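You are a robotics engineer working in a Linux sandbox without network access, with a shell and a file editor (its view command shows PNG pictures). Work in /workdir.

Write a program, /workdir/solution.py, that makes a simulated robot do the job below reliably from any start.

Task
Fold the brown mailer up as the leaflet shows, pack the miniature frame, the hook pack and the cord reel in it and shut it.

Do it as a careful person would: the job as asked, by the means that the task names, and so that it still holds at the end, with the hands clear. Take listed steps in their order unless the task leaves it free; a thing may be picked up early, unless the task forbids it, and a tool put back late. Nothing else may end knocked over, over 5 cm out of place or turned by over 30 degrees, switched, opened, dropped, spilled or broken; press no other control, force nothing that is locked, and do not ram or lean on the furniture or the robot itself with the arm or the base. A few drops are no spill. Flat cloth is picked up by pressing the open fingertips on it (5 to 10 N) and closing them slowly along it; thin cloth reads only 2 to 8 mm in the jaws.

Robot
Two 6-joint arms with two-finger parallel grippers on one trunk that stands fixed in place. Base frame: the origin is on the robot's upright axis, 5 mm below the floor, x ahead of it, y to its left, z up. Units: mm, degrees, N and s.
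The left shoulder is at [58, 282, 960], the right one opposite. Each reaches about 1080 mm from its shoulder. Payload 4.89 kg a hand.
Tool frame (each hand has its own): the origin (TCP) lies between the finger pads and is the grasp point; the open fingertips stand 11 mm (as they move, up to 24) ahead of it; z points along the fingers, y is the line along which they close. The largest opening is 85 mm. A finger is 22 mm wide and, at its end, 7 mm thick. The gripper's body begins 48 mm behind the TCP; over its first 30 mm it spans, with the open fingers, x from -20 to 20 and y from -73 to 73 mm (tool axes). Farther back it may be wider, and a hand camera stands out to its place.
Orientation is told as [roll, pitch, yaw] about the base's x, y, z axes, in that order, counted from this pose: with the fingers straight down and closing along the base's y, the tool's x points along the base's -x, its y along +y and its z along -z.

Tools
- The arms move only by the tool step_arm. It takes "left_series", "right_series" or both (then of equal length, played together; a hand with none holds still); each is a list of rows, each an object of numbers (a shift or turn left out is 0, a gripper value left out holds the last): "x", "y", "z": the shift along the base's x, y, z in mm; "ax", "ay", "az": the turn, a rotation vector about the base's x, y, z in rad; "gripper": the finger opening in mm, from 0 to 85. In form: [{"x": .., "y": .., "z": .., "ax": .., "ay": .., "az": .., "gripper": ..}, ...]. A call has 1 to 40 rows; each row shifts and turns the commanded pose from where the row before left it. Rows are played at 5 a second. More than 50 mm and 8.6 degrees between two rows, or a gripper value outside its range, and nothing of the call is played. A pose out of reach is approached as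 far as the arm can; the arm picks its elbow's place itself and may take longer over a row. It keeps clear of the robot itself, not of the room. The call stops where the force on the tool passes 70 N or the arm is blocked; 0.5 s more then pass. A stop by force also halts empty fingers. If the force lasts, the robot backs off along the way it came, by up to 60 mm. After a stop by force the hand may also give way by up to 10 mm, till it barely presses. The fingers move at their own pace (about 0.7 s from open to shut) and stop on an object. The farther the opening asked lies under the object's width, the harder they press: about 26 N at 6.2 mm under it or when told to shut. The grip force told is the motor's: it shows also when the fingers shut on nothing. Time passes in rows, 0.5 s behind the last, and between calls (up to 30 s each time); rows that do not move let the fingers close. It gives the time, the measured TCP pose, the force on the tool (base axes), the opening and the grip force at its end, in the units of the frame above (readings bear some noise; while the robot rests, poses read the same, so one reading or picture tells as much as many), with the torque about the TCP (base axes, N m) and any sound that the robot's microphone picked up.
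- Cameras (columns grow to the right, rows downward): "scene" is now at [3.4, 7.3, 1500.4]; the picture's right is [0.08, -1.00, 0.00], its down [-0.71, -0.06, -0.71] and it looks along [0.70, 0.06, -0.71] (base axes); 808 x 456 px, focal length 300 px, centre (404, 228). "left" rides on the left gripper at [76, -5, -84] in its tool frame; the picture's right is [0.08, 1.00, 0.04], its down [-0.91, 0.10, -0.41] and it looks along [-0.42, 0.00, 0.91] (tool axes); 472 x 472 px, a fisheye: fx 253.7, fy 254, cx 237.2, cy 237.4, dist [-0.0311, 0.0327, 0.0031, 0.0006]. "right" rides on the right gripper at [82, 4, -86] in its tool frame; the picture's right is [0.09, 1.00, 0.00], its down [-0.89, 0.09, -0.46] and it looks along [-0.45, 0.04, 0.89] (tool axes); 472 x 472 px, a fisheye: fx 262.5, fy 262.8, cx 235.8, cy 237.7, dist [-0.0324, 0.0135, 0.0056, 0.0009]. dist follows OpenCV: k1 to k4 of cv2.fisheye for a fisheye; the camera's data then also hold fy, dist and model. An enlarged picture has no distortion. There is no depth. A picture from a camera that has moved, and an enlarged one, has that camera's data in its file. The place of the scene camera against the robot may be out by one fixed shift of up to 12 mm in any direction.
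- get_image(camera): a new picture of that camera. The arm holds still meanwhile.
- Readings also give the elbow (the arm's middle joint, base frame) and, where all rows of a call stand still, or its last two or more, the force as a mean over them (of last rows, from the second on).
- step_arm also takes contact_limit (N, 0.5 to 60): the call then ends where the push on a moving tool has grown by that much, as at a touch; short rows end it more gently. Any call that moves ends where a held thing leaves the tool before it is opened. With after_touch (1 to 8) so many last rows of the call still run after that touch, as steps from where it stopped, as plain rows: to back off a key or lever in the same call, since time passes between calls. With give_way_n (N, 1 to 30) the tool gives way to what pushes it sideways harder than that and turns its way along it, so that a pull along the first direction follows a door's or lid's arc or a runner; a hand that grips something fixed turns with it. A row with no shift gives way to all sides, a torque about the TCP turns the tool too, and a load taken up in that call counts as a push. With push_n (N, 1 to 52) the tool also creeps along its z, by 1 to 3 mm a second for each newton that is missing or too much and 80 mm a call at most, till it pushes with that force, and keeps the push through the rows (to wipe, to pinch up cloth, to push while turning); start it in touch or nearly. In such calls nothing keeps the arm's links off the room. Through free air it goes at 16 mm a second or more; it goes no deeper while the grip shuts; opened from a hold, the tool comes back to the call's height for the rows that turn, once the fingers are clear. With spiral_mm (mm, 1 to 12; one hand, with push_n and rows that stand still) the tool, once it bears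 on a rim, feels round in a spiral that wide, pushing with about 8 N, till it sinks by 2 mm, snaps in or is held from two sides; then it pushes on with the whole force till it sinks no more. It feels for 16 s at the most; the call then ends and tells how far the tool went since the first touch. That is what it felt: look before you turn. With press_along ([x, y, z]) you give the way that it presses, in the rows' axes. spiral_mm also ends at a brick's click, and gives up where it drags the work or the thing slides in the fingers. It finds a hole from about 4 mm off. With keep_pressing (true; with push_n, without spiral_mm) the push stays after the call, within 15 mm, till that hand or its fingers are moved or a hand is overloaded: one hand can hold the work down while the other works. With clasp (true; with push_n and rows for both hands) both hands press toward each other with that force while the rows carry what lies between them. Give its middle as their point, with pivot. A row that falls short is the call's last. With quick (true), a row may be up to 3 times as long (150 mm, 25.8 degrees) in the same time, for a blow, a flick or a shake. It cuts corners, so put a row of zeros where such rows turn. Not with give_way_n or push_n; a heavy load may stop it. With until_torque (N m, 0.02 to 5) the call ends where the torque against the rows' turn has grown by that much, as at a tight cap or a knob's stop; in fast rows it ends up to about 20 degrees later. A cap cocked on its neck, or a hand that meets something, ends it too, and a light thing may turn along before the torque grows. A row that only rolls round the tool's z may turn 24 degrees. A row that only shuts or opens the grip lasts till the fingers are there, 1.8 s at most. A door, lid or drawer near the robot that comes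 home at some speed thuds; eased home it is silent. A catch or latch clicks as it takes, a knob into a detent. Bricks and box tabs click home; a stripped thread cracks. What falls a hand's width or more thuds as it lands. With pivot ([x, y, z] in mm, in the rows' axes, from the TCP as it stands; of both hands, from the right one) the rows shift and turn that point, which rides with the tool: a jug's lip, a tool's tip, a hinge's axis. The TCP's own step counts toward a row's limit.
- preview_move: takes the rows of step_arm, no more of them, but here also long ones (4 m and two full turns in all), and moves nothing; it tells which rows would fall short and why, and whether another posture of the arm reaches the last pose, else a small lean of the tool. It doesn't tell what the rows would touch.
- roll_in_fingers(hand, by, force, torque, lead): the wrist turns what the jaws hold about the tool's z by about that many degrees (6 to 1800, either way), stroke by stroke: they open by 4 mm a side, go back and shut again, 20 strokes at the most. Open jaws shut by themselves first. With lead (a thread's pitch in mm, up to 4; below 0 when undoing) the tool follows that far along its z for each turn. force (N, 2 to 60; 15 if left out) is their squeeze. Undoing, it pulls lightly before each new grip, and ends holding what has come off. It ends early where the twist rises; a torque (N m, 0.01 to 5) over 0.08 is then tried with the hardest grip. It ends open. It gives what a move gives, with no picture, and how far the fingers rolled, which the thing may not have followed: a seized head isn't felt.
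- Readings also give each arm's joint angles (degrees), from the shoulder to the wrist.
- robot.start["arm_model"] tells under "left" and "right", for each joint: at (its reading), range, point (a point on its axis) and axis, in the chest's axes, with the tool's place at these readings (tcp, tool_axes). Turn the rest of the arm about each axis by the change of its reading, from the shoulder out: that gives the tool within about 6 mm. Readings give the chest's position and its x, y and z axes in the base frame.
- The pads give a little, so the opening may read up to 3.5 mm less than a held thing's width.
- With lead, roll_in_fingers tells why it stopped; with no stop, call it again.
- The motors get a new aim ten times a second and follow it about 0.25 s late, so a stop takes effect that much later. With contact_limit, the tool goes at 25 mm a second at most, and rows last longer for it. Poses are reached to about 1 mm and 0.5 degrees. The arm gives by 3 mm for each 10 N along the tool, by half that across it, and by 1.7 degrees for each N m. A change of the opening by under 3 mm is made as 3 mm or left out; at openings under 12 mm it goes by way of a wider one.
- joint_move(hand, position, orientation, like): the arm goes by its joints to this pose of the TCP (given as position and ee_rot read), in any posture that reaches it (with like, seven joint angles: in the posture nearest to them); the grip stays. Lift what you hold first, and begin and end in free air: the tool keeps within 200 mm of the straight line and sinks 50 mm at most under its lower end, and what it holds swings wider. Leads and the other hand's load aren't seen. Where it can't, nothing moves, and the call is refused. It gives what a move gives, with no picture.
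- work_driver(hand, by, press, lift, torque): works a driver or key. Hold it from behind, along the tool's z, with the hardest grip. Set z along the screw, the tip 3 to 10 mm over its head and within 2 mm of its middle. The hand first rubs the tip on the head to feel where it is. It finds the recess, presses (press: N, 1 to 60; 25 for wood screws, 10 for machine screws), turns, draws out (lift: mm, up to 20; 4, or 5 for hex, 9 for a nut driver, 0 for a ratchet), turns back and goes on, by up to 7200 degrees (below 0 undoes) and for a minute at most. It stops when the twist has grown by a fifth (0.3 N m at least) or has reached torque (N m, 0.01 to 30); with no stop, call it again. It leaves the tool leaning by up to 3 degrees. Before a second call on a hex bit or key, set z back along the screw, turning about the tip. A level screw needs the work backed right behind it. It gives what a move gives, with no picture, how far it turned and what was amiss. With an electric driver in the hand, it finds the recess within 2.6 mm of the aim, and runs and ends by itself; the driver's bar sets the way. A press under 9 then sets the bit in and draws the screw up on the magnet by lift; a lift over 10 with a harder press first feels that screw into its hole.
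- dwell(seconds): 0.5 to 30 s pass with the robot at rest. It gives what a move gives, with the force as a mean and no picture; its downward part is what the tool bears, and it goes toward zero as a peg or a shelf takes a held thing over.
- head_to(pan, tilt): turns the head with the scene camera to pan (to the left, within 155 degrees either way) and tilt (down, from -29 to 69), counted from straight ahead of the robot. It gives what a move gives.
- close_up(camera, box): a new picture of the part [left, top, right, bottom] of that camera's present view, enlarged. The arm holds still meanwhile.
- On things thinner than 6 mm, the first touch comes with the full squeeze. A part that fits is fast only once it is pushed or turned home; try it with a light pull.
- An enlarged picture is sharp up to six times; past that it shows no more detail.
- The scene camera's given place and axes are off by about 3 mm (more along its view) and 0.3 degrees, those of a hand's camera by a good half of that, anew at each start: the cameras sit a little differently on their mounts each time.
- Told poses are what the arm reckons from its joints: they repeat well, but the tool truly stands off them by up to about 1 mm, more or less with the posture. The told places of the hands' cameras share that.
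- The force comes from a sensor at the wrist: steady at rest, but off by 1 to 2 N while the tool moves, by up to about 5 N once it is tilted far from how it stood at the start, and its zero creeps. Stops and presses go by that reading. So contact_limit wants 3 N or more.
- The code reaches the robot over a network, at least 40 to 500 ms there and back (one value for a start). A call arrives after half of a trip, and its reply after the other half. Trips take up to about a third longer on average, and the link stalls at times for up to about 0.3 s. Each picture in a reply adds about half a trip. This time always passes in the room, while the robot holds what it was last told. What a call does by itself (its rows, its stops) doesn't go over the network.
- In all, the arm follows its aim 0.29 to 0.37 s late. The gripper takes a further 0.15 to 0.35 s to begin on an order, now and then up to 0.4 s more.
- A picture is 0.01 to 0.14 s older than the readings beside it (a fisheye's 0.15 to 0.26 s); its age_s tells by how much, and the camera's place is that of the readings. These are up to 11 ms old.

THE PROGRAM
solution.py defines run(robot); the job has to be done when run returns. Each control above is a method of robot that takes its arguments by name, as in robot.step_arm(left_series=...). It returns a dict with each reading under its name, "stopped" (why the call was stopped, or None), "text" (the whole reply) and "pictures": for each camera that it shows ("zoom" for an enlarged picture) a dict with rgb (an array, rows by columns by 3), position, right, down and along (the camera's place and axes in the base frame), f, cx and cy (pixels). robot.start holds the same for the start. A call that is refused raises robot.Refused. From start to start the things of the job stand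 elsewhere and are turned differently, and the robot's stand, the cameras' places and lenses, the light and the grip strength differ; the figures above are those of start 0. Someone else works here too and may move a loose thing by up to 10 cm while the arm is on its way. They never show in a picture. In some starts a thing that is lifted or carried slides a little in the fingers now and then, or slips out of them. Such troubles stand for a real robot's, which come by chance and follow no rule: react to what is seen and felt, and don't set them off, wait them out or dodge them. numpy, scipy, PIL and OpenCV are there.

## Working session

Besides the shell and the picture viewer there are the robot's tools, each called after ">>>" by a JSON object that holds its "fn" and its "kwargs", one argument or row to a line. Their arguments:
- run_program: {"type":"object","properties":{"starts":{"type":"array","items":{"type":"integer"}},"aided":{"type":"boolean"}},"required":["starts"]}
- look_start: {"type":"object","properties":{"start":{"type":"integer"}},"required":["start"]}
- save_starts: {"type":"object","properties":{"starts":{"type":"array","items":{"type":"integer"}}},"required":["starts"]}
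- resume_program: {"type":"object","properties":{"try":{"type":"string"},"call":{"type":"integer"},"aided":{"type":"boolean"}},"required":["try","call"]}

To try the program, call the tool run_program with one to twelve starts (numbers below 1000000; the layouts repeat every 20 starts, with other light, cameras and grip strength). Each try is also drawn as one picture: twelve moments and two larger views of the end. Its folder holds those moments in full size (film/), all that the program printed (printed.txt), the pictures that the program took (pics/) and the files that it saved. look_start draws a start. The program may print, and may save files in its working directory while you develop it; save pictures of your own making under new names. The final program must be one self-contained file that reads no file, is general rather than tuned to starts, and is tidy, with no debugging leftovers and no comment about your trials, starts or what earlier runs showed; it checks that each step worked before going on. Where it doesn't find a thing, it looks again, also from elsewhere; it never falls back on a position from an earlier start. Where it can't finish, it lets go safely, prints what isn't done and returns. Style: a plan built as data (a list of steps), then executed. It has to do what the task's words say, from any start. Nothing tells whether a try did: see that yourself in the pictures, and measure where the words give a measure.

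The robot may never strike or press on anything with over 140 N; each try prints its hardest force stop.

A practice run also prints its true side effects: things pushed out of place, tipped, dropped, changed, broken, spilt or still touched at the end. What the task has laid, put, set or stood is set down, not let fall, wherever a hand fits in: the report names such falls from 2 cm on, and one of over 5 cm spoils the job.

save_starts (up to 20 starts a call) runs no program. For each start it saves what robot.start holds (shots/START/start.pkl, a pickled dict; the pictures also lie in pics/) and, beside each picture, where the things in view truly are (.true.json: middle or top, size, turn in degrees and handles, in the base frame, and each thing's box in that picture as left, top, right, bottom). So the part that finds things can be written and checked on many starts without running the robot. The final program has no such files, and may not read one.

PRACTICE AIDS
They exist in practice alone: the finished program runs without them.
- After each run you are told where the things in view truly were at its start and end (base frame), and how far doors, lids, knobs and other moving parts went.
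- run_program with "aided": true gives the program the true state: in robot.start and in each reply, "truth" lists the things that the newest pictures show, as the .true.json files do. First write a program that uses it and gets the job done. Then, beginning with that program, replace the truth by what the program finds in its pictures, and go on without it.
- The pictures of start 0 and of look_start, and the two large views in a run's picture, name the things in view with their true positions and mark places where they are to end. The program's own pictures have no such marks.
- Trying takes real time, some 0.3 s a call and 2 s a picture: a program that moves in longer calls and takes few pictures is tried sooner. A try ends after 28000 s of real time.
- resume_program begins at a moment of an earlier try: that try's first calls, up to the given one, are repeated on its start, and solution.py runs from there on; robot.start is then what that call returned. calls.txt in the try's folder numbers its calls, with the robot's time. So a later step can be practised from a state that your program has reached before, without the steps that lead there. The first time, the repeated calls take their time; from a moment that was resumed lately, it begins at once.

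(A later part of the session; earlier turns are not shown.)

View /workdir/dev/reel_048.png

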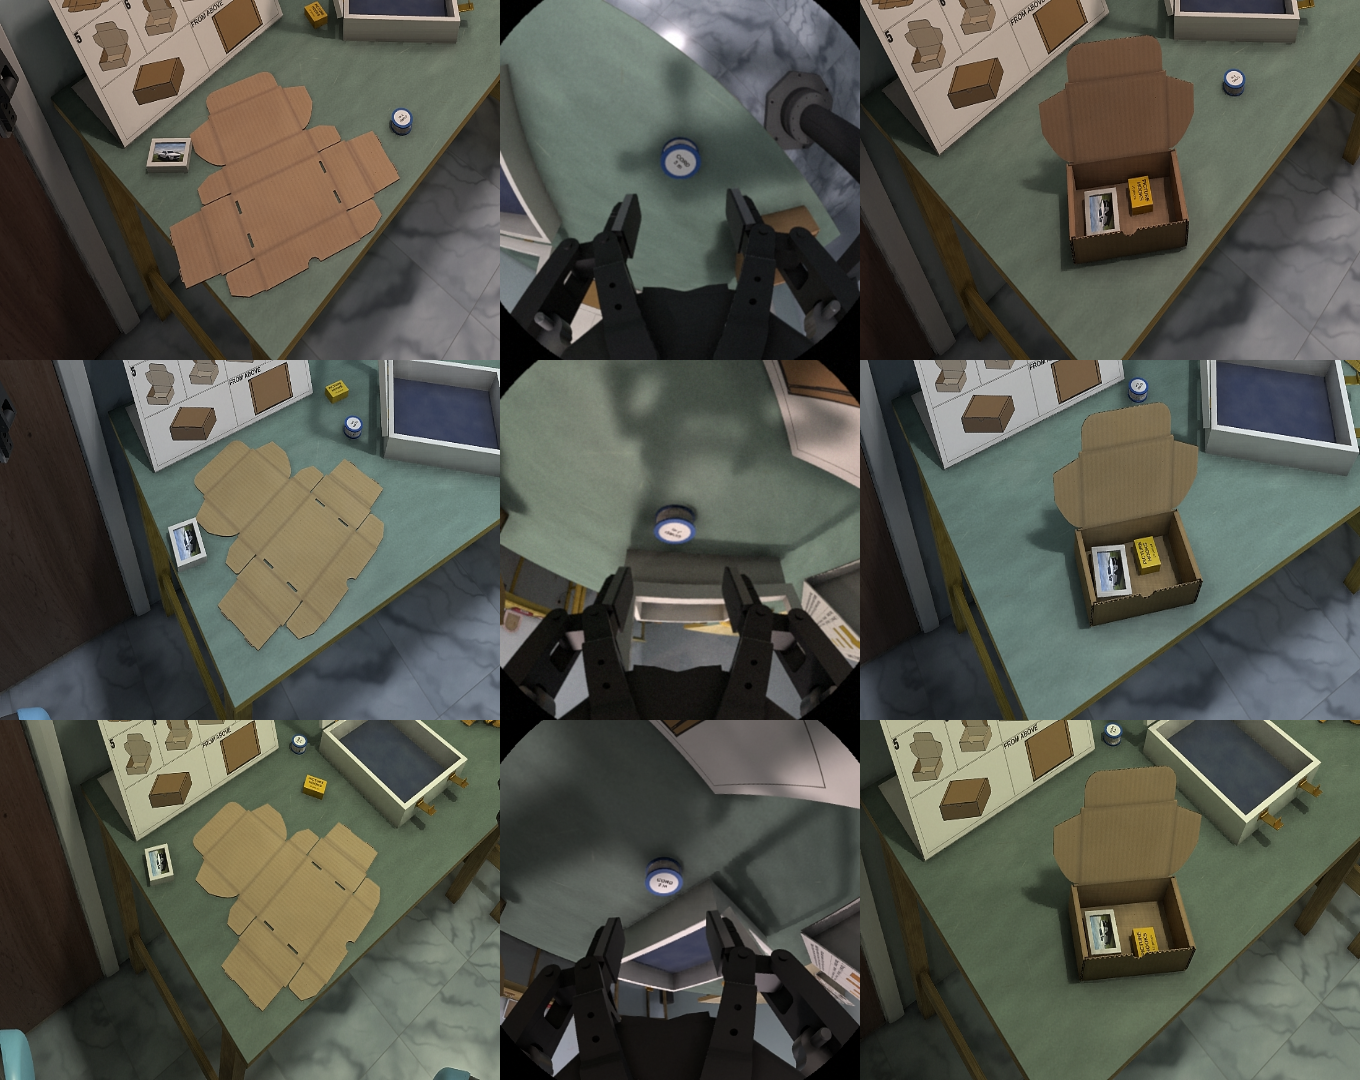

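>>> {"fn": "run_program", "kwargs": {
  "starts": [110,111,112,113,114,115,116,117,118,119],
  "aided": false
}}

```text
start 110: the program ran to its end; ended at 868 s after 446 calls; force stops 0; side effects: none; picture: runs/049_start110/film.png
truly, at the start (base frame, mm): brown mailer middle [492.0, 68.0, 733.0], turned -128.0 degrees; miniature frame middle [732.0, 198.0, 741.0], turned -119.0 degrees; brown mailer inside top [495.0, 65.0, 735.0], turned -128.0 degrees; hook pack middle [731.0, -125.0, 741.0], turned 54.0 degrees; cord reel middle [650.0, -210.0, 741.0], turned 144.0 degrees; box frame door middle [667.0, -408.0, 914.0], turned to 105.0 degrees (shut 0.0, open 105.0); brown mailer left inner wall middle [598.0, 206.0, 733.0], turned to 0.0 degrees (shut 90.0, open 0.0); box frame middle [503.0, -342.0, 758.0], turned -112.0 degrees; brown mailer left wall top middle [580.0, 183.0, 733.0], turned to 0.0 degrees (shut 90.0, open 0.0); brown mailer left outer wall middle [562.0, 159.0, 733.0], turned to -0.0 degrees (shut 90.0, open 0.0); brown mailer left front ear middle [494.0, 204.0, 733.0], turned to -0.0 degrees (shut 90.0, open 0.0); brown mailer left back ear middle [624.0, 105.0, 733.0], turned to 0.0 degrees (shut 90.0, open 0.0); brown mailer right lid wing middle [565.0, -109.0, 733.0], turned to 0.0 degrees (shut 90.0, open 0.0); left brass clasp middle [380.0, -227.0, 774.0], turned to 80.0 degrees (shut 0.0, open 80.0); brown mailer tuck flap middle [684.0, -80.0, 733.0], turned to -0.0 degrees (shut 90.0, open 0.0); right brass clasp middle [335.0, -341.0, 774.0], turned to 80.0 degrees (shut 0.0, open 80.0)
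truly, at the end (base frame, mm): brown mailer middle [532.0, 134.0, 733.0], turned -90.0 degrees; miniature frame middle [521.0, 174.0, 744.0], turned 2.0 degrees; brown mailer inside top [536.0, 134.0, 735.0], turned -90.0 degrees; hook pack middle [554.0, 105.0, 744.0], turned 0.0 degrees; cord reel middle [508.0, 110.0, 744.0], turned -80.0 degrees; right brass clasp middle [335.0, -341.0, 774.0], turned to 80.0 degrees (shut 0.0, open 80.0); box frame door middle [667.0, -408.0, 914.0], turned to 105.0 degrees (shut 0.0, open 105.0); left brass clasp middle [380.0, -227.0, 774.0], turned to 80.0 degrees (shut 0.0, open 80.0); box frame middle [503.0, -342.0, 758.0], turned -112.0 degrees; brown mailer left wall top middle [531.0, 219.0, 786.0], turned to 92.5 degrees (shut 90.0, open 0.0); brown mailer left front ear middle [499.0, 219.0, 759.0], turned to 89.5 degrees (shut 90.0, open 0.0); brown mailer left outer wall middle [531.0, 222.0, 760.0], turned to 89.5 degrees (shut 90.0, open 0.0); brown mailer left lid wing middle [531.0, 210.0, 766.0], turned to 93.3 degrees (shut 90.0, open 0.0); brown mailer left inner wall middle [531.0, 215.0, 760.0], turned to 86.7 degrees (shut 90.0, open 0.0); brown mailer left back ear middle [563.0, 219.0, 758.0], turned to 89.5 degrees (shut 90.0, open 0.0); brown mailer lid middle [532.0, 134.0, 785.0], turned to 90.2 degrees (shut 90.0, open 0.0)
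truly, parts that move: box frame door turns from 0 (shut) to 105 (open) degrees: 105 at the start, 105 to 105 on the way, 105 at the end; brown mailer left inner wall turns from 90 (shut) to 0 (open) degrees: 0 at the start, 0 to 112.5 on the way, 86.7 at the end; brown mailer left wall top turns from 90 (shut) to 0 (open) degrees: 0 at the start, 0 to 98.6 on the way, 92.5 at the end; brown mailer left outer wall turns from 90 (shut) to 0 (open) degrees: -0 at the start, -0 to 90.5 on the way, 89.5 at the end; brown mailer left front ear turns from 90 (shut) to 0 (open) degrees: -0 at the start, -1.4 to 163.9 on the way, 89.5 at the end; brown mailer left back ear turns from 90 (shut) to 0 (open) degrees: 0 at the start, -63 to 162.1 on the way, 89.5 at the end; brown mailer right lid wing turns from 90 (shut) to 0 (open) degrees: 0 at the start, 0 to 159.9 on the way, 93.6 at the end; left brass clasp turns from 0 (shut) to 80 (open) degrees: 80 at the start, 80 to 80 on the way, 80 at the end
Trying to fold the right outer wall up: the mailer is not where it should be

start 111: the program ran to its end; ended at 1058 s after 456 calls; force stops 0; side effects: none; picture: runs/049_start111/film.png
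truly, at the start (base frame, mm): brown mailer middle [584.0, 81.0, 750.0], turned -12.0 degrees; miniature frame middle [823.0, 116.0, 757.0], turned -125.0 degrees; brown mailer inside top [585.0, 85.0, 752.0], turned -12.0 degrees; hook pack middle [553.0, 406.0, 758.0], turned -145.0 degrees; cord reel middle [901.0, 174.0, 758.0], turned -48.0 degrees; brown mailer front wall middle [566.0, 0.0, 750.0], turned to 0.0 degrees (shut 90.0, open 0.0); brown mailer right front ear middle [673.0, -22.0, 750.0], turned to -0.0 degrees (shut 90.0, open 0.0); brown mailer left front ear middle [459.0, 25.0, 750.0], turned to -0.0 degrees (shut 90.0, open 0.0); mailer leaflet middle [793.0, 437.0, 881.0], turned -35.0 degrees; light switch rocker middle [823.0, 550.0, 1202.0], turned to 7.0 degrees (shut -7.0, open 7.0); brown mailer right outer wall middle [696.0, 56.0, 750.0], turned to -0.0 degrees (shut 90.0, open 0.0); brown mailer left outer wall middle [471.0, 106.0, 750.0], turned to -0.0 degrees (shut 90.0, open 0.0); brown mailer right wall top middle [725.0, 50.0, 750.0], turned to 0.0 degrees (shut 90.0, open 0.0); left brass clasp middle [794.0, -65.0, 789.0], turned to 80.0 degrees (shut 0.0, open 80.0); brown mailer left wall top middle [442.0, 112.0, 750.0], turned to 0.0 degrees (shut 90.0, open 0.0); brown mailer tuck flap middle [636.0, 317.0, 750.0], turned to -0.0 degrees (shut 90.0, open 0.0)
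truly, at the end (base frame, mm): brown mailer middle [527.0, 133.0, 750.0], turned -86.0 degrees; miniature frame middle [528.0, 173.0, 760.0], turned 8.0 degrees; brown mailer inside top [531.0, 134.0, 752.0], turned -86.0 degrees; hook pack middle [504.0, 102.0, 761.0], turned -176.0 degrees; cord reel middle [555.0, 109.0, 761.0], turned 2.0 degrees; brown mailer left wall top middle [520.0, 218.0, 803.0], turned to 93.5 degrees (shut 90.0, open 0.0); brown mailer left front ear middle [488.0, 216.0, 776.0], turned to 89.5 degrees (shut 90.0, open 0.0); brown mailer left outer wall middle [520.0, 222.0, 777.0], turned to 89.5 degrees (shut 90.0, open 0.0); brown mailer left lid wing middle [521.0, 209.0, 782.0], turned to 92.3 degrees (shut 90.0, open 0.0); brown mailer left inner wall middle [521.0, 215.0, 777.0], turned to 85.7 degrees (shut 90.0, open 0.0); brown mailer left back ear middle [552.0, 221.0, 775.0], turned to 89.5 degrees (shut 90.0, open 0.0); brown mailer lid middle [528.0, 133.0, 801.0], turned to 91.2 degrees (shut 90.0, open 0.0); brown mailer front wall middle [470.0, 129.0, 776.0], turned to 89.5 degrees (shut 90.0, open 0.0); brown mailer tuck flap middle [473.0, 129.0, 776.0], turned to 88.3 degrees (shut 90.0, open 0.0); brown mailer back wall middle [583.0, 138.0, 777.0], turned to 90.9 degrees (shut 90.0, open 0.0)
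truly, parts that move: brown mailer front wall turns from 90 (shut) to 0 (open) degrees: 0 at the start, 0 to 137.8 on the way, 89.5 at the end; brown mailer right front ear turns from 90 (shut) to 0 (open) degrees: -0 at the start, -6.4 to 164.1 on the way, 89.5 at the end; brown mailer left front ear turns from 90 (shut) to 0 (open) degrees: -0 at the start, -6.4 to 164.6 on the way, 89.5 at the end; light switch rocker turns from -7 (shut) to 7 (open) degrees: 7 at the start, 7 to 7 on the way, 7 at the end; brown mailer right outer wall turns from 90 (shut) to 0 (open) degrees: -0 at the start, -0 to 90.7 on the way, 89.5 at the end; brown mailer left outer wall turns from 90 (shut) to 0 (open) degrees: -0 at the start, -0 to 90.5 on the way, 89.5 at the end; brown mailer right wall top turns from 90 (shut) to 0 (open) degrees: 0 at the start, 0 to 99.3 on the way, 92.6 at the end; left brass clasp turns from 0 (shut) to 80 (open) degrees: 80 at the start, 80 to 80 on the way, 80 at the end

start 112: the program ran to its end; ended at 918 s after 449 calls; force stops 0; side effects: none; picture: runs/049_start112/film.png
truly, at the start (base frame, mm): brown mailer middle [519.0, -98.0, 739.0], turned -47.0 degrees; miniature frame middle [572.0, 219.0, 746.0], turned 83.0 degrees; brown mailer inside top [522.0, -95.0, 741.0], turned -47.0 degrees; hook pack middle [816.0, 12.0, 746.0], turned -41.0 degrees; cord reel middle [799.0, -72.0, 747.0], turned 148.0 degrees; left brass clasp middle [704.0, -383.0, 778.0], turned to 80.0 degrees (shut 0.0, open 80.0); mailer leaflet middle [846.0, 233.0, 871.0], turned -48.0 degrees; brown mailer right inner wall middle [638.0, -225.0, 739.0], turned to 0.0 degrees (shut 90.0, open 0.0); brown mailer right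 wall top middle [618.0, -204.0, 739.0], turned to 0.0 degrees (shut 90.0, open 0.0); brown mailer right front ear middle [534.0, -234.0, 739.0], turned to -0.0 degrees (shut 90.0, open 0.0); right brass clasp middle [812.0, -429.0, 778.0], turned to 80.0 degrees (shut 0.0, open 80.0); brown mailer right outer wall middle [597.0, -182.0, 739.0], turned to -0.0 degrees (shut 90.0, open 0.0); door lever middle [656.0, 649.0, 1019.0], turned to -0.0 degrees (shut 0.0, open 40.0); box frame middle [817.0, -268.0, 763.0], turned -23.0 degrees; brown mailer left lid wing middle [574.0, 85.0, 739.0], turned to 0.0 degrees (shut 90.0, open 0.0); brown mailer right back ear middle [653.0, -122.0, 739.0], turned to 0.0 degrees (shut 90.0, open 0.0)
truly, at the end (base frame, mm): brown mailer middle [512.0, -38.0, 739.0], turned -68.0 degrees; miniature frame middle [499.0, 0.0, 749.0], turned -156.0 degrees; brown mailer inside top [516.0, -37.0, 741.0], turned -68.0 degrees; hook pack middle [545.0, -56.0, 749.0], turned 22.0 degrees; cord reel middle [497.0, -74.0, 750.0], turned -55.0 degrees; brown mailer right wall top middle [544.0, -117.0, 792.0], turned to 93.6 degrees (shut 90.0, open 0.0); brown mailer right front ear middle [514.0, -129.0, 765.0], turned to 89.8 degrees (shut 90.0, open 0.0); brown mailer right outer wall middle [545.0, -120.0, 766.0], turned to 89.5 degrees (shut 90.0, open 0.0); brown mailer right lid wing middle [540.0, -108.0, 772.0], turned to 97.0 degrees (shut 90.0, open 0.0)
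truly, parts that move: left brass clasp turns from 0 (shut) to 80 (open) degrees: 80 at the start, 80 to 80 on the way, 80 at the end; brown mailer right inner wall turns from 90 (shut) to 0 (open) degrees: 0 at the start, 0 to 110.9 on the way, 85.6 at the end; brown mailer right wall top turns from 90 (shut) to 0 (open) degrees: 0 at the start, 0 to 98.6 on the way, 93.6 at the end; brown mailer right front ear turns from 90 (shut) to 0 (open) degrees: -0 at the start, -5.5 to 164.1 on the way, 89.8 at the end; right brass clasp turns from 0 (shut) to 80 (open) degrees: 80 at the start, 80 to 80 on the way, 80 at the end; brown mailer right outer wall turns from 90 (shut) to 0 (open) degrees: -0 at the start, -0 to 90.7 on the way, 89.5 at the end; door lever turns from 0 (shut) to 40 (open) degrees: -0 at the start, -0 to -0 on the way, -0 at the end; brown mailer left lid wing turns from 90 (shut) to 0 (open) degrees: 0 at the start, 0 to 159.3 on the way, 93.4 at the end

start 113: the program ran to its end; ended at 926 s after 457 calls; force stops 0; side effects: none; picture: runs/049_start113/film.png
truly, at the start (base frame, mm): brown mailer middle [557.0, 41.0, 748.0], turned -107.0 degrees; miniature frame middle [771.0, 186.0, 755.0], turned -20.0 degrees; brown mailer inside top [561.0, 39.0, 749.0], turned -107.0 degrees; hook pack middle [763.0, -223.0, 755.0], turned -7.0 degrees; cord reel middle [719.0, -153.0, 755.0], turned -114.0 degrees; brown mailer left front ear middle [512.0, 169.0, 748.0], turned to -0.0 degrees (shut 90.0, open 0.0); left brass clasp middle [537.0, -220.0, 791.0], turned to 80.0 degrees (shut 0.0, open 80.0); brown mailer left outer wall middle [591.0, 150.0, 748.0], turned to -0.0 degrees (shut 90.0, open 0.0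); brown mailer left wall top middle [600.0, 179.0, 748.0], turned to 0.0 degrees (shut 90.0, open 0.0); brown mailer left inner wall middle [609.0, 207.0, 748.0], turned to 0.0 degrees (shut 90.0, open 0.0); brown mailer front wall middle [478.0, 65.0, 748.0], turned to 0.0 degrees (shut 90.0, open 0.0); brown mailer left back ear middle [668.0, 121.0, 748.0], turned to 0.0 degrees (shut 90.0, open 0.0); brown mailer right back ear middle [603.0, -88.0, 748.0], turned to 0.0 degrees (shut 90.0, open 0.0); brown mailer back wall middle [637.0, 16.0, 748.0], turned to -0.0 degrees (shut 90.0, open 0.0); right brass clasp middle [439.0, -305.0, 791.0], turned to 80.0 degrees (shut 0.0, open 80.0); brown mailer right inner wall middle [506.0, -126.0, 748.0], turned to 0.0 degrees (shut 90.0, open 0.0)
truly, at the end (base frame, mm): brown mailer middle [544.0, 113.0, 748.0], turned -99.0 degrees; miniature frame middle [554.0, 150.0, 758.0], turned 168.0 degrees; brown mailer inside top [548.0, 113.0, 749.0], turned -99.0 degrees; hook pack middle [564.0, 82.0, 758.0], turned -9.0 degrees; cord reel middle [513.0, 90.0, 758.0], turned 147.0 degrees; right brass clasp middle [439.0, -305.0, 791.0], turned to 80.0 degrees (shut 0.0, open 80.0); left brass clasp middle [537.0, -220.0, 791.0], turned to 80.0 degrees (shut 0.0, open 80.0); brown mailer left wall top middle [557.0, 197.0, 801.0], turned to 93.2 degrees (shut 90.0, open 0.0); box frame middle [597.0, -388.0, 774.0], turned -139.0 degrees; brown mailer left front ear middle [525.0, 202.0, 773.0], turned to 89.5 degrees (shut 90.0, open 0.0); box frame door middle [721.0, -530.0, 940.0], turned to 105.0 degrees (shut 0.0, open 105.0); brown mailer left lid wing middle [555.0, 188.0, 781.0], turned to 93.3 degrees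 (shut 90.0, open 0.0); brown mailer left outer wall middle [558.0, 201.0, 775.0], turned to 89.5 degrees (shut 90.0, open 0.0); brown mailer left inner wall middle [557.0, 194.0, 775.0], turned to 86.0 degrees (shut 90.0, open 0.0); brown mailer tuck flap middle [491.0, 122.0, 777.0], turned to 89.9 degrees (shut 90.0, open 0.0); brown mailer front wall middle [488.0, 122.0, 774.0], turned to 89.4 degrees (shut 90.0, open 0.0)
truly, parts that move: brown mailer left front ear turns from 90 (shut) to 0 (open) degrees: -0 at the start, -3.8 to 161.6 on the way, 89.5 at the end; left brass clasp turns from 0 (shut) to 80 (open) degrees: 80 at the start, 80 to 80 on the way, 80 at the end; brown mailer left outer wall turns from 90 (shut) to 0 (open) degrees: -0 at the start, -0 to 90.6 on the way, 89.5 at the end; brown mailer left wall top turns from 90 (shut) to 0 (open) degrees: 0 at the start, 0 to 98.3 on the way, 93.2 at the end; brown mailer left inner wall turns from 90 (shut) to 0 (open) degrees: 0 at the start, 0 to 116.5 on the way, 86 at the end; brown mailer front wall turns from 90 (shut) to 0 (open) degrees: 0 at the start, 0 to 136.5 on the way, 89.4 at the end; brown mailer left back ear turns from 90 (shut) to 0 (open) degrees: 0 at the start, -60.2 to 161 on the way, 89.5 at the end; brown mailer right back ear turns from 90 (shut) to 0 (open) degrees: 0 at the start, -60.2 to 161.9 on the way, 89.5 at the end

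start 114: the program ran to its end; ended at 879 s after 438 calls; force stops 0; side effects: none; picture: runs/049_start114/film.png
truly, at the start (base frame, mm): brown mailer middle [568.0, -121.0, 751.0], turned -71.0 degrees; miniature frame middle [633.0, 131.0, 758.0], turned -134.0 degrees; brown mailer inside top [572.0, -120.0, 752.0], turned -71.0 degrees; hook pack middle [871.0, -199.0, 758.0], turned 114.0 degrees; cord reel middle [783.0, -249.0, 759.0], turned -164.0 degrees; brown mailer right front ear middle [526.0, -251.0, 751.0], turned to -0.0 degrees (shut 90.0, open 0.0); brown mailer right inner wall middle [625.0, -286.0, 751.0], turned to 0.0 degrees (shut 90.0, open 0.0); brown mailer right wall top middle [615.0, -258.0, 751.0], turned to 0.0 degrees (shut 90.0, open 0.0); brown mailer right outer wall middle [605.0, -230.0, 751.0], turned to -0.0 degrees (shut 90.0, open 0.0); brown mailer right back ear middle [681.0, -199.0, 751.0], turned to 0.0 degrees (shut 90.0, open 0.0); brown mailer front wall middle [490.0, -148.0, 751.0], turned to 0.0 degrees (shut 90.0, open 0.0); left brass clasp middle [686.0, -500.0, 790.0], turned to 80.0 degrees (shut 0.0, open 80.0); brown mailer left inner wall middle [512.0, 44.0, 751.0], turned to 0.0 degrees (shut 90.0, open 0.0); brown mailer left back ear middle [610.0, 9.0, 751.0], turned to 0.0 degrees (shut 90.0, open 0.0); brown mailer left lid wing middle [694.0, 23.0, 751.0], turned to 0.0 degrees (shut 90.0, open 0.0); brown mailer back wall middle [647.0, -94.0, 751.0], turned to -0.0 degrees (shut 90.0, open 0.0)
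truly, at the end (base frame, mm): brown mailer middle [536.0, -120.0, 751.0], turned -73.0 degrees; miniature frame middle [530.0, -82.0, 761.0], turned 11.0 degrees; brown mailer inside top [540.0, -119.0, 752.0], turned -73.0 degrees; hook pack middle [566.0, -141.0, 761.0], turned -162.0 degrees; cord reel middle [518.0, -151.0, 762.0], turned -102.0 degrees; brown mailer right wall top middle [561.0, -202.0, 804.0], turned to 93.5 degrees (shut 90.0, open 0.0); brown mailer right front ear middle [531.0, -211.0, 776.0], turned to 89.5 degrees (shut 90.0, open 0.0); brown mailer right lid wing middle [558.0, -193.0, 783.0], turned to 93.9 degrees (shut 90.0, open 0.0); brown mailer right outer wall middle [562.0, -205.0, 778.0], turned to 89.5 degrees (shut 90.0, open 0.0); brown mailer right inner wall middle [560.0, -198.0, 777.0], turned to 85.7 degrees (shut 90.0, open 0.0); brown mailer front wall middle [482.0, -137.0, 777.0], turned to 89.5 degrees (shut 90.0, open 0.0); brown mailer tuck flap middle [485.0, -136.0, 778.0], turned to 89.1 degrees (shut 90.0, open 0.0); brown mailer lid middle [537.0, -120.0, 803.0], turned to 90.4 degrees (shut 90.0, open 0.0); door lever middle [765.0, 538.0, 1030.0], turned to -0.0 degrees (shut 0.0, open 40.0); brown mailer right back ear middle [591.0, -192.0, 776.0], turned to 89.5 degrees (shut 90.0, open 0.0); left brass clasp middle [686.0, -500.0, 790.0], turned to 80.0 degrees (shut 0.0, open 80.0)
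truly, parts that move: brown mailer right front ear turns from 90 (shut) to 0 (open) degrees: -0 at the start, -1.7 to 166.6 on the way, 89.5 at the end; brown mailer right inner wall turns from 90 (shut) to 0 (open) degrees: 0 at the start, 0 to 111.2 on the way, 85.7 at the end; brown mailer right wall top turns from 90 (shut) to 0 (open) degrees: 0 at the start, 0 to 99 on the way, 93.5 at the end; brown mailer right outer wall turns from 90 (shut) to 0 (open) degrees: -0 at the start, -0 to 90.7 on the way, 89.5 at the end; brown mailer right back ear turns from 90 (shut) to 0 (open) degrees: 0 at the start, -66.8 to 163.1 on the way, 89.5 at the end; brown mailer front wall turns from 90 (shut) to 0 (open) degrees: 0 at the start, 0 to 135.2 on the way, 89.5 at the end; left brass clasp turns from 0 (shut) to 80 (open) degrees: 80 at the start, 80 to 80 on the way, 80 at the end; brown mailer left inner wall turns from 90 (shut) to 0 (open) degrees: 0 at the start, 0 to 111 on the way, 88.1 at the end

start 115: the program ran to its end; ended at 872 s after 440 calls; force stops 0; side effects: none; picture: runs/049_start115/film.png
truly, at the start (base frame, mm): brown mailer middle [623.0, -192.0, 742.0], turned -47.0 degrees; miniature frame middle [644.0, 142.0, 749.0], turned 45.0 degrees; brown mailer inside top [626.0, -189.0, 744.0], turned -47.0 degrees; hook pack middle [815.0, -276.0, 749.0], turned 38.0 degrees; cord reel middle [909.0, -132.0, 750.0], turned 105.0 degrees; brown mailer right front ear middle [639.0, -328.0, 742.0], turned to -0.0 degrees (shut 90.0, open 0.0); left brass clasp middle [779.0, -417.0, 779.0], turned to 80.0 degrees (shut 0.0, open 80.0); right brass clasp middle [798.0, -527.0, 779.0], turned to 80.0 degrees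 (shut 0.0, open 80.0); brown mailer front wall middle [563.0, -249.0, 742.0], turned to 0.0 degrees (shut 90.0, open 0.0); brown mailer right wall top middle [722.0, -297.0, 742.0], turned to 0.0 degrees (shut 90.0, open 0.0); brown mailer right inner wall middle [742.0, -319.0, 742.0], turned to 0.0 degrees (shut 90.0, open 0.0); brown mailer right outer wall middle [702.0, -276.0, 742.0], turned to -0.0 degrees (shut 90.0, open 0.0); brown mailer left lid wing middle [677.0, -8.0, 742.0], turned to 0.0 degrees (shut 90.0, open 0.0); brown mailer left back ear middle [607.0, -56.0, 742.0], turned to 0.0 degrees (shut 90.0, open 0.0); brown mailer left inner wall middle [503.0, -65.0, 742.0], turned to 0.0 degrees (shut 90.0, open 0.0); brown mailer left wall top middle [523.0, -87.0, 742.0], turned to 0.0 degrees (shut 90.0, open 0.0)
truly, at the end (base frame, mm): brown mailer middle [529.0, -101.0, 742.0], turned -70.0 degrees; miniature frame middle [521.0, -59.0, 752.0], turned -166.0 degrees; brown mailer inside top [532.0, -100.0, 744.0], turned -70.0 degrees; hook pack middle [517.0, -135.0, 752.0], turned -160.0 degrees; cord reel middle [565.0, -115.0, 753.0], turned 80.0 degrees; door lever middle [710.0, 554.0, 1021.0], turned to -0.0 degrees (shut 0.0, open 40.0); brown mailer right wall top middle [558.0, -181.0, 795.0], turned to 93.5 degrees (shut 90.0, open 0.0); brown mailer right front ear middle [528.0, -192.0, 768.0], turned to 89.5 degrees (shut 90.0, open 0.0); brown mailer right lid wing middle [555.0, -172.0, 775.0], turned to 92.7 degrees (shut 90.0, open 0.0); brown mailer right outer wall middle [559.0, -184.0, 769.0], turned to 89.5 degrees (shut 90.0, open 0.0); brown mailer right inner wall middle [557.0, -177.0, 769.0], turned to 85.7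 degrees (shut 90.0, open 0.0); brown mailer tuck flap middle [478.0, -120.0, 770.0], turned to 89.5 degrees (shut 90.0, open 0.0); brown mailer front wall middle [475.0, -121.0, 768.0], turned to 89.4 degrees (shut 90.0, open 0.0); door middle [520.0, 771.0, 1000.0], turned to 0.0 degrees (shut 0.0, open 100.0); brown mailer lid middle [529.0, -101.0, 794.0], turned to 90.1 degrees (shut 90.0, open 0.0); brown mailer right back ear middle [588.0, -170.0, 767.0], turned to 89.5 degrees (shut 90.0, open 0.0)
truly, parts that move: brown mailer right front ear turns from 90 (shut) to 0 (open) degrees: -0 at the start, -3 to 164.8 on the way, 89.5 at the end; left brass clasp turns from 0 (shut) to 80 (open) degrees: 80 at the start, 80 to 80 on the way, 80 at the end; right brass clasp turns from 0 (shut) to 80 (open) degrees: 80 at the start, 80 to 80 on the way, 80 at the end; brown mailer front wall turns from 90 (shut) to 0 (open) degrees: 0 at the start, 0 to 136 on the way, 89.4 at the end; brown mailer right wall top turns from 90 (shut) to 0 (open) degrees: 0 at the start, 0 to 99 on the way, 93.5 at the end; brown mailer right inner wall turns from 90 (shut) to 0 (open) degrees: 0 at the start, 0 to 113.3 on the way, 85.7 at the end; brown mailer right outer wall turns from 90 (shut) to 0 (open) degrees: -0 at the start, -0 to 90.6 on the way, 89.5 at the end; brown mailer left lid wing turns from 90 (shut) to 0 (open) degrees: 0 at the start, 0 to 162.2 on the way, 93.9 at the end

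start 116: the program ran to its end; ended at 872 s after 445 calls; force stops 0; side effects: none; picture: runs/049_start116/film.png
truly, at the start (base frame, mm): brown mailer middle [412.0, 44.0, 737.0], turned -114.0 degrees; miniature frame middle [632.0, 177.0, 744.0], turned 160.0 degrees; brown mailer inside top [416.0, 42.0, 738.0], turned -114.0 degrees; hook pack middle [666.0, -179.0, 744.0], turned -70.0 degrees; cord reel middle [411.0, -173.0, 745.0], turned -42.0 degrees; box frame door middle [616.0, -531.0, 929.0], turned to 105.0 degrees (shut 0.0, open 105.0); brown mailer left inner wall middle [483.0, 203.0, 737.0], turned to 0.0 degrees (shut 90.0, open 0.0); brown mailer left wall top middle [471.0, 176.0, 737.0], turned to 0.0 degrees (shut 90.0, open 0.0); brown mailer left outer wall middle [459.0, 149.0, 737.0], turned to -0.0 degrees (shut 90.0, open 0.0); brown mailer left back ear middle [531.0, 110.0, 737.0], turned to 0.0 degrees (shut 90.0, open 0.0); brown mailer left front ear middle [382.0, 177.0, 737.0], turned to -0.0 degrees (shut 90.0, open 0.0); brown mailer left lid wing middle [602.0, 63.0, 737.0], turned to 0.0 degrees (shut 90.0, open 0.0); box frame middle [446.0, -450.0, 763.0], turned -115.0 degrees; brown mailer back wall middle [488.0, 10.0, 737.0], turned to -0.0 degrees (shut 90.0, open 0.0); brown mailer front wall middle [337.0, 78.0, 737.0], turned to 0.0 degrees (shut 90.0, open 0.0); brown mailer lid middle [562.0, -24.0, 737.0], turned to -0.0 degrees (shut 90.0, open 0.0)
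truly, at the end (base frame, mm): brown mailer middle [446.0, 105.0, 737.0], turned -94.0 degrees; miniature frame middle [458.0, 143.0, 747.0], turned -15.0 degrees; brown mailer inside top [450.0, 105.0, 738.0], turned -94.0 degrees; hook pack middle [468.0, 74.0, 747.0], turned -5.0 degrees; cord reel middle [418.0, 82.0, 748.0], turned 43.0 degrees; left brass clasp middle [323.0, -320.0, 780.0], turned to 80.0 degrees (shut 0.0, open 80.0); box frame door middle [616.0, -531.0, 929.0], turned to 105.0 degrees (shut 0.0, open 105.0); right brass clasp middle [268.0, -437.0, 780.0], turned to 80.0 degrees (shut 0.0, open 80.0); box frame middle [446.0, -450.0, 763.0], turned -115.0 degrees; brown mailer left wall top middle [453.0, 190.0, 790.0], turned to 93.4 degrees (shut 90.0, open 0.0); brown mailer left front ear middle [421.0, 192.0, 762.0], turned to 89.5 degrees (shut 90.0, open 0.0); brown mailer left outer wall middle [453.0, 193.0, 764.0], turned to 89.5 degrees (shut 90.0, open 0.0); brown mailer left lid wing middle [452.0, 180.0, 770.0], turned to 93.7 degrees (shut 90.0, open 0.0); brown mailer left inner wall middle [453.0, 186.0, 763.0], turned to 85.8 degrees (shut 90.0, open 0.0); brown mailer left back ear middle [484.0, 187.0, 762.0], turned to 89.5 degrees (shut 90.0, open 0.0); brown mailer lid middle [447.0, 105.0, 789.0], turned to 90.1 degrees (shut 90.0, open 0.0)
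truly, parts that move: box frame door turns from 0 (shut) to 105 (open) degrees: 105 at the start, 105 to 105 on the way, 105 at the end; brown mailer left inner wall turns from 90 (shut) to 0 (open) degrees: 0 at the start, 0 to 111.1 on the way, 85.8 at the end; brown mailer left wall top turns from 90 (shut) to 0 (open) degrees: 0 at the start, 0 to 98.3 on the way, 93.4 at the end; brown mailer left outer wall turns from 90 (shut) to 0 (open) degrees: -0 at the start, -0 to 90.5 on the way, 89.5 at the end; brown mailer left back ear turns from 90 (shut) to 0 (open) degrees: 0 at the start, -72.6 to 163.9 on the way, 89.5 at the end; brown mailer left front ear turns from 90 (shut) to 0 (open) degrees: -0 at the start, -4.4 to 161.8 on the way, 89.5 at the end; brown mailer left lid wing turns from 90 (shut) to 0 (open) degrees: 0 at the start, 0 to 160.1 on the way, 93.7 at the end; brown mailer back wall turns from 90 (shut) to 0 (open) degrees: -0 at the start, -0 to 159 on the way, 90.9 at the end

start 117: the program ran to its end; ended at 1024 s after 481 calls; force stops 0; side effects: none; picture: runs/049_start117/film.png
truly, at the start (base frame, mm): brown mailer middle [554.0, -61.0, 743.0], turned -15.0 degrees; miniature frame middle [495.0, 229.0, 750.0], turned -132.0 degrees; brown mailer inside top [555.0, -57.0, 745.0], turned -15.0 degrees; hook pack middle [837.0, -46.0, 751.0], turned 76.0 degrees; cord reel middle [778.0, -35.0, 750.0], turned 37.0 degrees; mailer leaflet middle [791.0, 215.0, 874.0], turned -43.0 degrees; brown mailer tuck flap middle [617.0, 173.0, 743.0], turned to -0.0 degrees (shut 90.0, open 0.0); left brass clasp middle [685.0, -407.0, 783.0], turned to 80.0 degrees (shut 0.0, open 80.0); brown mailer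 lid middle [597.0, 98.0, 743.0], turned to -0.0 degrees (shut 90.0, open 0.0); brown mailer left lid wing middle [504.0, 124.0, 743.0], turned to 0.0 degrees (shut 90.0, open 0.0); brown mailer right lid wing middle [690.0, 74.0, 743.0], turned to 0.0 degrees (shut 90.0, open 0.0); right brass clasp middle [774.0, -487.0, 783.0], turned to 80.0 degrees (shut 0.0, open 80.0); box frame middle [832.0, -332.0, 768.0], turned -42.0 degrees; box frame door middle [948.0, -203.0, 921.0], turned to 105.0 degrees (shut 0.0, open 105.0); brown mailer back wall middle [576.0, 20.0, 743.0], turned to -0.0 degrees (shut 90.0, open 0.0); brown mailer left back ear middle [470.0, 47.0, 743.0], turned to 0.0 degrees (shut 90.0, open 0.0)
truly, at the end (base frame, mm): brown mailer middle [527.0, -58.0, 743.0], turned -79.0 degrees; miniature frame middle [520.0, -18.0, 753.0], turned -171.0 degrees; brown mailer inside top [531.0, -58.0, 745.0], turned -79.0 degrees; hook pack middle [554.0, -82.0, 754.0], turned 12.0 degrees; door lever middle [546.0, 634.0, 1022.0], turned to -0.0 degrees (shut 0.0, open 40.0); brown mailer right wall top middle [543.0, -142.0, 796.0], turned to 93.5 degrees (shut 90.0, open 0.0); brown mailer right outer wall middle [544.0, -145.0, 770.0], turned to 89.5 degrees (shut 90.0, open 0.0); brown mailer right lid wing middle [541.0, -132.0, 776.0], turned to 95.4 degrees (shut 90.0, open 0.0); brown mailer right inner wall middle [542.0, -138.0, 770.0], turned to 85.7 degrees (shut 90.0, open 0.0); left brass clasp middle [685.0, -407.0, 783.0], turned to 80.0 degrees (shut 0.0, open 80.0)
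truly, parts that move: brown mailer tuck flap turns from 90 (shut) to 0 (open) degrees: -0 at the start, -19.7 to 111 on the way, 89.2 at the end; left brass clasp turns from 0 (shut) to 80 (open) degrees: 80 at the start, 80 to 80 on the way, 80 at the end; brown mailer lid turns from 90 (shut) to 0 (open) degrees: -0 at the start, -57.3 to 90.4 on the way, 90.4 at the end; brown mailer left lid wing turns from 90 (shut) to 0 (open) degrees: 0 at the start, 0 to 158.5 on the way, 93 at the end; brown mailer right lid wing turns from 90 (shut) to 0 (open) degrees: 0 at the start, 0 to 162.7 on the way, 95.4 at the end; right brass clasp turns from 0 (shut) to 80 (open) degrees: 80 at the start, 80 to 80 on the way, 80 at the end; box frame door turns from 0 (shut) to 105 (open) degrees: 105 at the start, 105 to 105 on the way, 105 at the end; brown mailer back wall turns from 90 (shut) to 0 (open) degrees: -0 at the start, -0 to 155.9 on the way, 91 at the end
Trying to pack the miniature frame: the left jaws read 43 mm, not 45 to 58

start 118: the program ran to its end; ended at 994 s after 437 calls; force stops 0; side effects: none; picture: runs/049_start118/film.png
truly, at the start (base frame, mm): brown mailer middle [489.0, -182.0, 750.0], turned -82.0 degrees; miniature frame middle [601.0, -3.0, 758.0], turned -54.0 degrees; brown mailer inside top [493.0, -181.0, 752.0], turned -82.0 degrees; hook pack middle [818.0, -249.0, 758.0], turned -1.0 degrees; cord reel middle [736.0, -316.0, 758.0], turned -96.0 degrees; left brass clasp middle [590.0, -572.0, 792.0], turned to 80.0 degrees (shut 0.0, open 80.0); brown mailer right inner wall middle [513.0, -355.0, 750.0], turned to 0.0 degrees (shut 90.0, open 0.0); brown mailer right wall top middle [509.0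, -326.0, 750.0], turned to 0.0 degrees (shut 90.0, open 0.0); brown mailer left inner wall middle [465.0, -9.0, 750.0], turned to 0.0 degrees (shut 90.0, open 0.0); brown mailer right outer wall middle [505.0, -296.0, 750.0], turned to -0.0 degrees (shut 90.0, open 0.0); brown mailer left wall top middle [469.0, -39.0, 750.0], turned to 0.0 degrees (shut 90.0, open 0.0); brown mailer left back ear middle [555.0, -62.0, 750.0], turned to 0.0 degrees (shut 90.0, open 0.0); brown mailer right front ear middle [423.0, -302.0, 750.0], turned to -0.0 degrees (shut 90.0, open 0.0); right brass clasp middle [651.0, -680.0, 792.0], turned to 80.0 degrees (shut 0.0, open 80.0); brown mailer left outer wall middle [473.0, -68.0, 750.0], turned to -0.0 degrees (shut 90.0, open 0.0); brown mailer left lid wing middle [640.0, -64.0, 750.0], turned to 0.0 degrees (shut 90.0, open 0.0)
truly, at the end (base frame, mm): brown mailer middle [443.0, -178.0, 750.0], turned -77.0 degrees; miniature frame middle [436.0, -137.0, 761.0], turned 10.0 degrees; brown mailer inside top [446.0, -177.0, 752.0], turned -77.0 degrees; hook pack middle [473.0, -199.0, 761.0], turned 13.0 degrees; cord reel middle [424.0, -207.0, 761.0], turned -83.0 degrees; brown mailer right wall top middle [462.0, -261.0, 803.0], turned to 93.6 degrees (shut 90.0, open 0.0); brown mailer right front ear middle [431.0, -268.0, 776.0], turned to 90.0 degrees (shut 90.0, open 0.0); brown mailer right lid wing middle [460.0, -251.0, 782.0], turned to 94.6 degrees (shut 90.0, open 0.0); brown mailer right outer wall middle [463.0, -264.0, 777.0], turned to 89.5 degrees (shut 90.0, open 0.0); brown mailer right inner wall middle [461.0, -257.0, 777.0], turned to 85.6 degrees (shut 90.0, open 0.0); door middle [567.0, 663.0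, 1008.0], turned to 0.0 degrees (shut 0.0, open 100.0); door lever middle [728.0, 423.0, 1029.0], turned to -0.0 degrees (shut 0.0, open 40.0); brown mailer right back ear middle [493.0, -253.0, 775.0], turned to 90.1 degrees (shut 90.0, open 0.0); brown mailer lid middle [443.0, -178.0, 801.0], turned to 91.2 degrees (shut 90.0, open 0.0); brown mailer front wall middle [387.0, -191.0, 776.0], turned to 89.3 degrees (shut 90.0, open 0.0); brown mailer tuck flap middle [390.0, -190.0, 776.0], turned to 88.3 degrees (shut 90.0, open 0.0)
truly, parts that move: left brass clasp turns from 0 (shut) to 80 (open) degrees: 80 at the start, 80 to 80 on the way, 80 at the end; brown mailer right inner wall turns from 90 (shut) to 0 (open) degrees: 0 at the start, 0 to 112.3 on the way, 85.6 at the end; brown mailer right wall top turns from 90 (shut) to 0 (open) degrees: 0 at the start, 0 to 99.1 on the way, 93.6 at the end; brown mailer left inner wall turns from 90 (shut) to 0 (open) degrees: 0 at the start, 0 to 113.7 on the way, 86.7 at the end; brown mailer right outer wall turns from 90 (shut) to 0 (open) degrees: -0 at the start, -0 to 90.6 on the way, 89.5 at the end; brown mailer left wall top turns from 90 (shut) to 0 (open) degrees: 0 at the start, 0 to 99.1 on the way, 92.5 at the end; brown mailer left back ear turns from 90 (shut) to 0 (open) degrees: 0 at the start, -70.8 to 161.9 on the way, 89.5 at the end; brown mailer right front ear turns from 90 (shut) to 0 (open) degrees: -0 at the start, -1.8 to 165.7 on the way, 90 at the end

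start 119: the program ran to its end; ended at 868 s after 435 calls; force stops 0; side effects: none; picture: runs/049_start119/film.png
truly, at the start (base frame, mm): brown mailer middle [553.0, -205.0, 748.0], turned -30.0 degrees; miniature frame middle [594.0, 102.0, 755.0], turned -147.0 degrees; brown mailer inside top [555.0, -201.0, 750.0], turned -30.0 degrees; hook pack middle [808.0, -179.0, 755.0], turned 85.0 degrees; cord reel middle [811.0, -284.0, 755.0], turned -166.0 degrees; brown mailer right front ear middle [607.0, -331.0, 748.0], turned to -0.0 degrees (shut 90.0, open 0.0); brown mailer front wall middle [512.0, -276.0, 748.0], turned to 0.0 degrees (shut 90.0, open 0.0); brown mailer right outer wall middle [653.0, -263.0, 748.0], turned to -0.0 degrees (shut 90.0, open 0.0); brown mailer right wall top middle [679.0, -278.0, 748.0], turned to 0.0 degrees (shut 90.0, open 0.0); brown mailer right inner wall middle [704.0, -292.0, 748.0], turned to 0.0 degrees (shut 90.0, open 0.0); brown mailer right back ear middle [689.0, -189.0, 748.0], turned to 0.0 degrees (shut 90.0, open 0.0); brown mailer left front ear middle [418.0, -221.0, 748.0], turned to -0.0 degrees (shut 90.0, open 0.0); brown mailer left lid wing middle [553.0, -13.0, 748.0], turned to 0.0 degrees (shut 90.0, open 0.0); brown mailer back wall middle [595.0, -133.0, 748.0], turned to -0.0 degrees (shut 90.0, open 0.0); brown mailer left outer wall middle [454.0, -147.0, 748.0], turned to -0.0 degrees (shut 90.0, open 0.0); brown mailer tuck flap middle [675.0, 5.0, 748.0], turned to -0.0 degrees (shut 90.0, open 0.0)
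truly, at the end (base frame, mm): brown mailer middle [529.0, -162.0, 748.0], turned -78.0 degrees; miniature frame middle [523.0, -120.0, 758.0], turned -167.0 degrees; brown mailer inside top [533.0, -161.0, 750.0], turned -78.0 degrees; hook pack middle [514.0, -194.0, 758.0], turned 11.0 degrees; cord reel middle [563.0, -181.0, 758.0], turned 161.0 degrees; door lever middle [679.0, 503.0, 1027.0], turned to -0.0 degrees (shut 0.0, open 40.0); brown mailer right wall top middle [546.0, -245.0, 801.0], turned to 93.5 degrees (shut 90.0, open 0.0); door middle [489.0, 720.0, 1006.0], turned to 0.0 degrees (shut 0.0, open 100.0); brown mailer right front ear middle [515.0, -251.0, 774.0], turned to 89.5 degrees (shut 90.0, open 0.0); brown mailer right lid wing middle [544.0, -235.0, 781.0], turned to 97.1 degrees (shut 90.0, open 0.0); brown mailer right outer wall middle [547.0, -248.0, 775.0], turned to 89.5 degrees (shut 90.0, open 0.0); brown mailer right inner wall middle [545.0, -241.0, 775.0], turned to 85.7 degrees (shut 90.0, open 0.0); brown mailer tuck flap middle [476.0, -172.0, 777.0], turned to 89.8 degrees (shut 90.0, open 0.0); brown mailer front wall middle [473.0, -173.0, 774.0], turned to 89.5 degrees (shut 90.0, open 0.0); brown mailer lid middle [530.0, -161.0, 801.0], turned to 89.8 degrees (shut 90.0, open 0.0); brown mailer right back ear middle [577.0, -239.0, 773.0], turned to 89.5 degrees (shut 90.0, open 0.0)
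truly, parts that move: brown mailer right front ear turns from 90 (shut) to 0 (open) degrees: -0 at the start, -3.8 to 162.3 on the way, 89.5 at the end; brown mailer front wall turns from 90 (shut) to 0 (open) degrees: 0 at the start, 0 to 136.5 on the way, 89.5 at the end; brown mailer right outer wall turns from 90 (shut) to 0 (open) degrees: -0 at the start, -0 to 90.5 on the way, 89.5 at the end; brown mailer right wall top turns from 90 (shut) to 0 (open) degrees: 0 at the start, 0 to 98.5 on the way, 93.5 at the end; brown mailer right inner wall turns from 90 (shut) to 0 (open) degrees: 0 at the start, 0 to 111.6 on the way, 85.7 at the end; brown mailer right back ear turns from 90 (shut) to 0 (open) degrees: 0 at the start, -55.3 to 162.1 on the way, 89.5 at the end; brown mailer left front ear turns from 90 (shut) to 0 (open) degrees: -0 at the start, -3.8 to 162.2 on the way, 89.5 at the end; brown mailer left lid wing turns from 90 (shut) to 0 (open) degrees: 0 at the start, 0 to 159.1 on the way, 93.3 at the end
```

```bash
cd /workdir; python3 dev/ends.py 049; cat > dev/inside.py <<'EOF'
import glob,sys,cv2,numpy as np
T=[]
for d in sorted(glob.glob('/workdir/runs/'+sys.argv[1]+'*')):
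    f=sorted(glob.glob(d+'/pics/*right.png'))[-4]; im=cv2.imread(f)
    im=cv2.resize(im[40:360,152:472],(320,320)); cv2.putText(im,d.split('start')[-1]+' '+f[-13:-10],(5,20),0,0.7,(0,255,255),2); T.append(im)
while len(T)%5: T.append(0*T[0])
cv2.imwrite('/workdir/dev/inside_%s.png'%sys.argv[1],np.vstack([np.hstack(T[i:i+5]) for i in range(0,len(T),5)]))
EOF
python3 dev/inside.py 049
```

```text
(no output)
```

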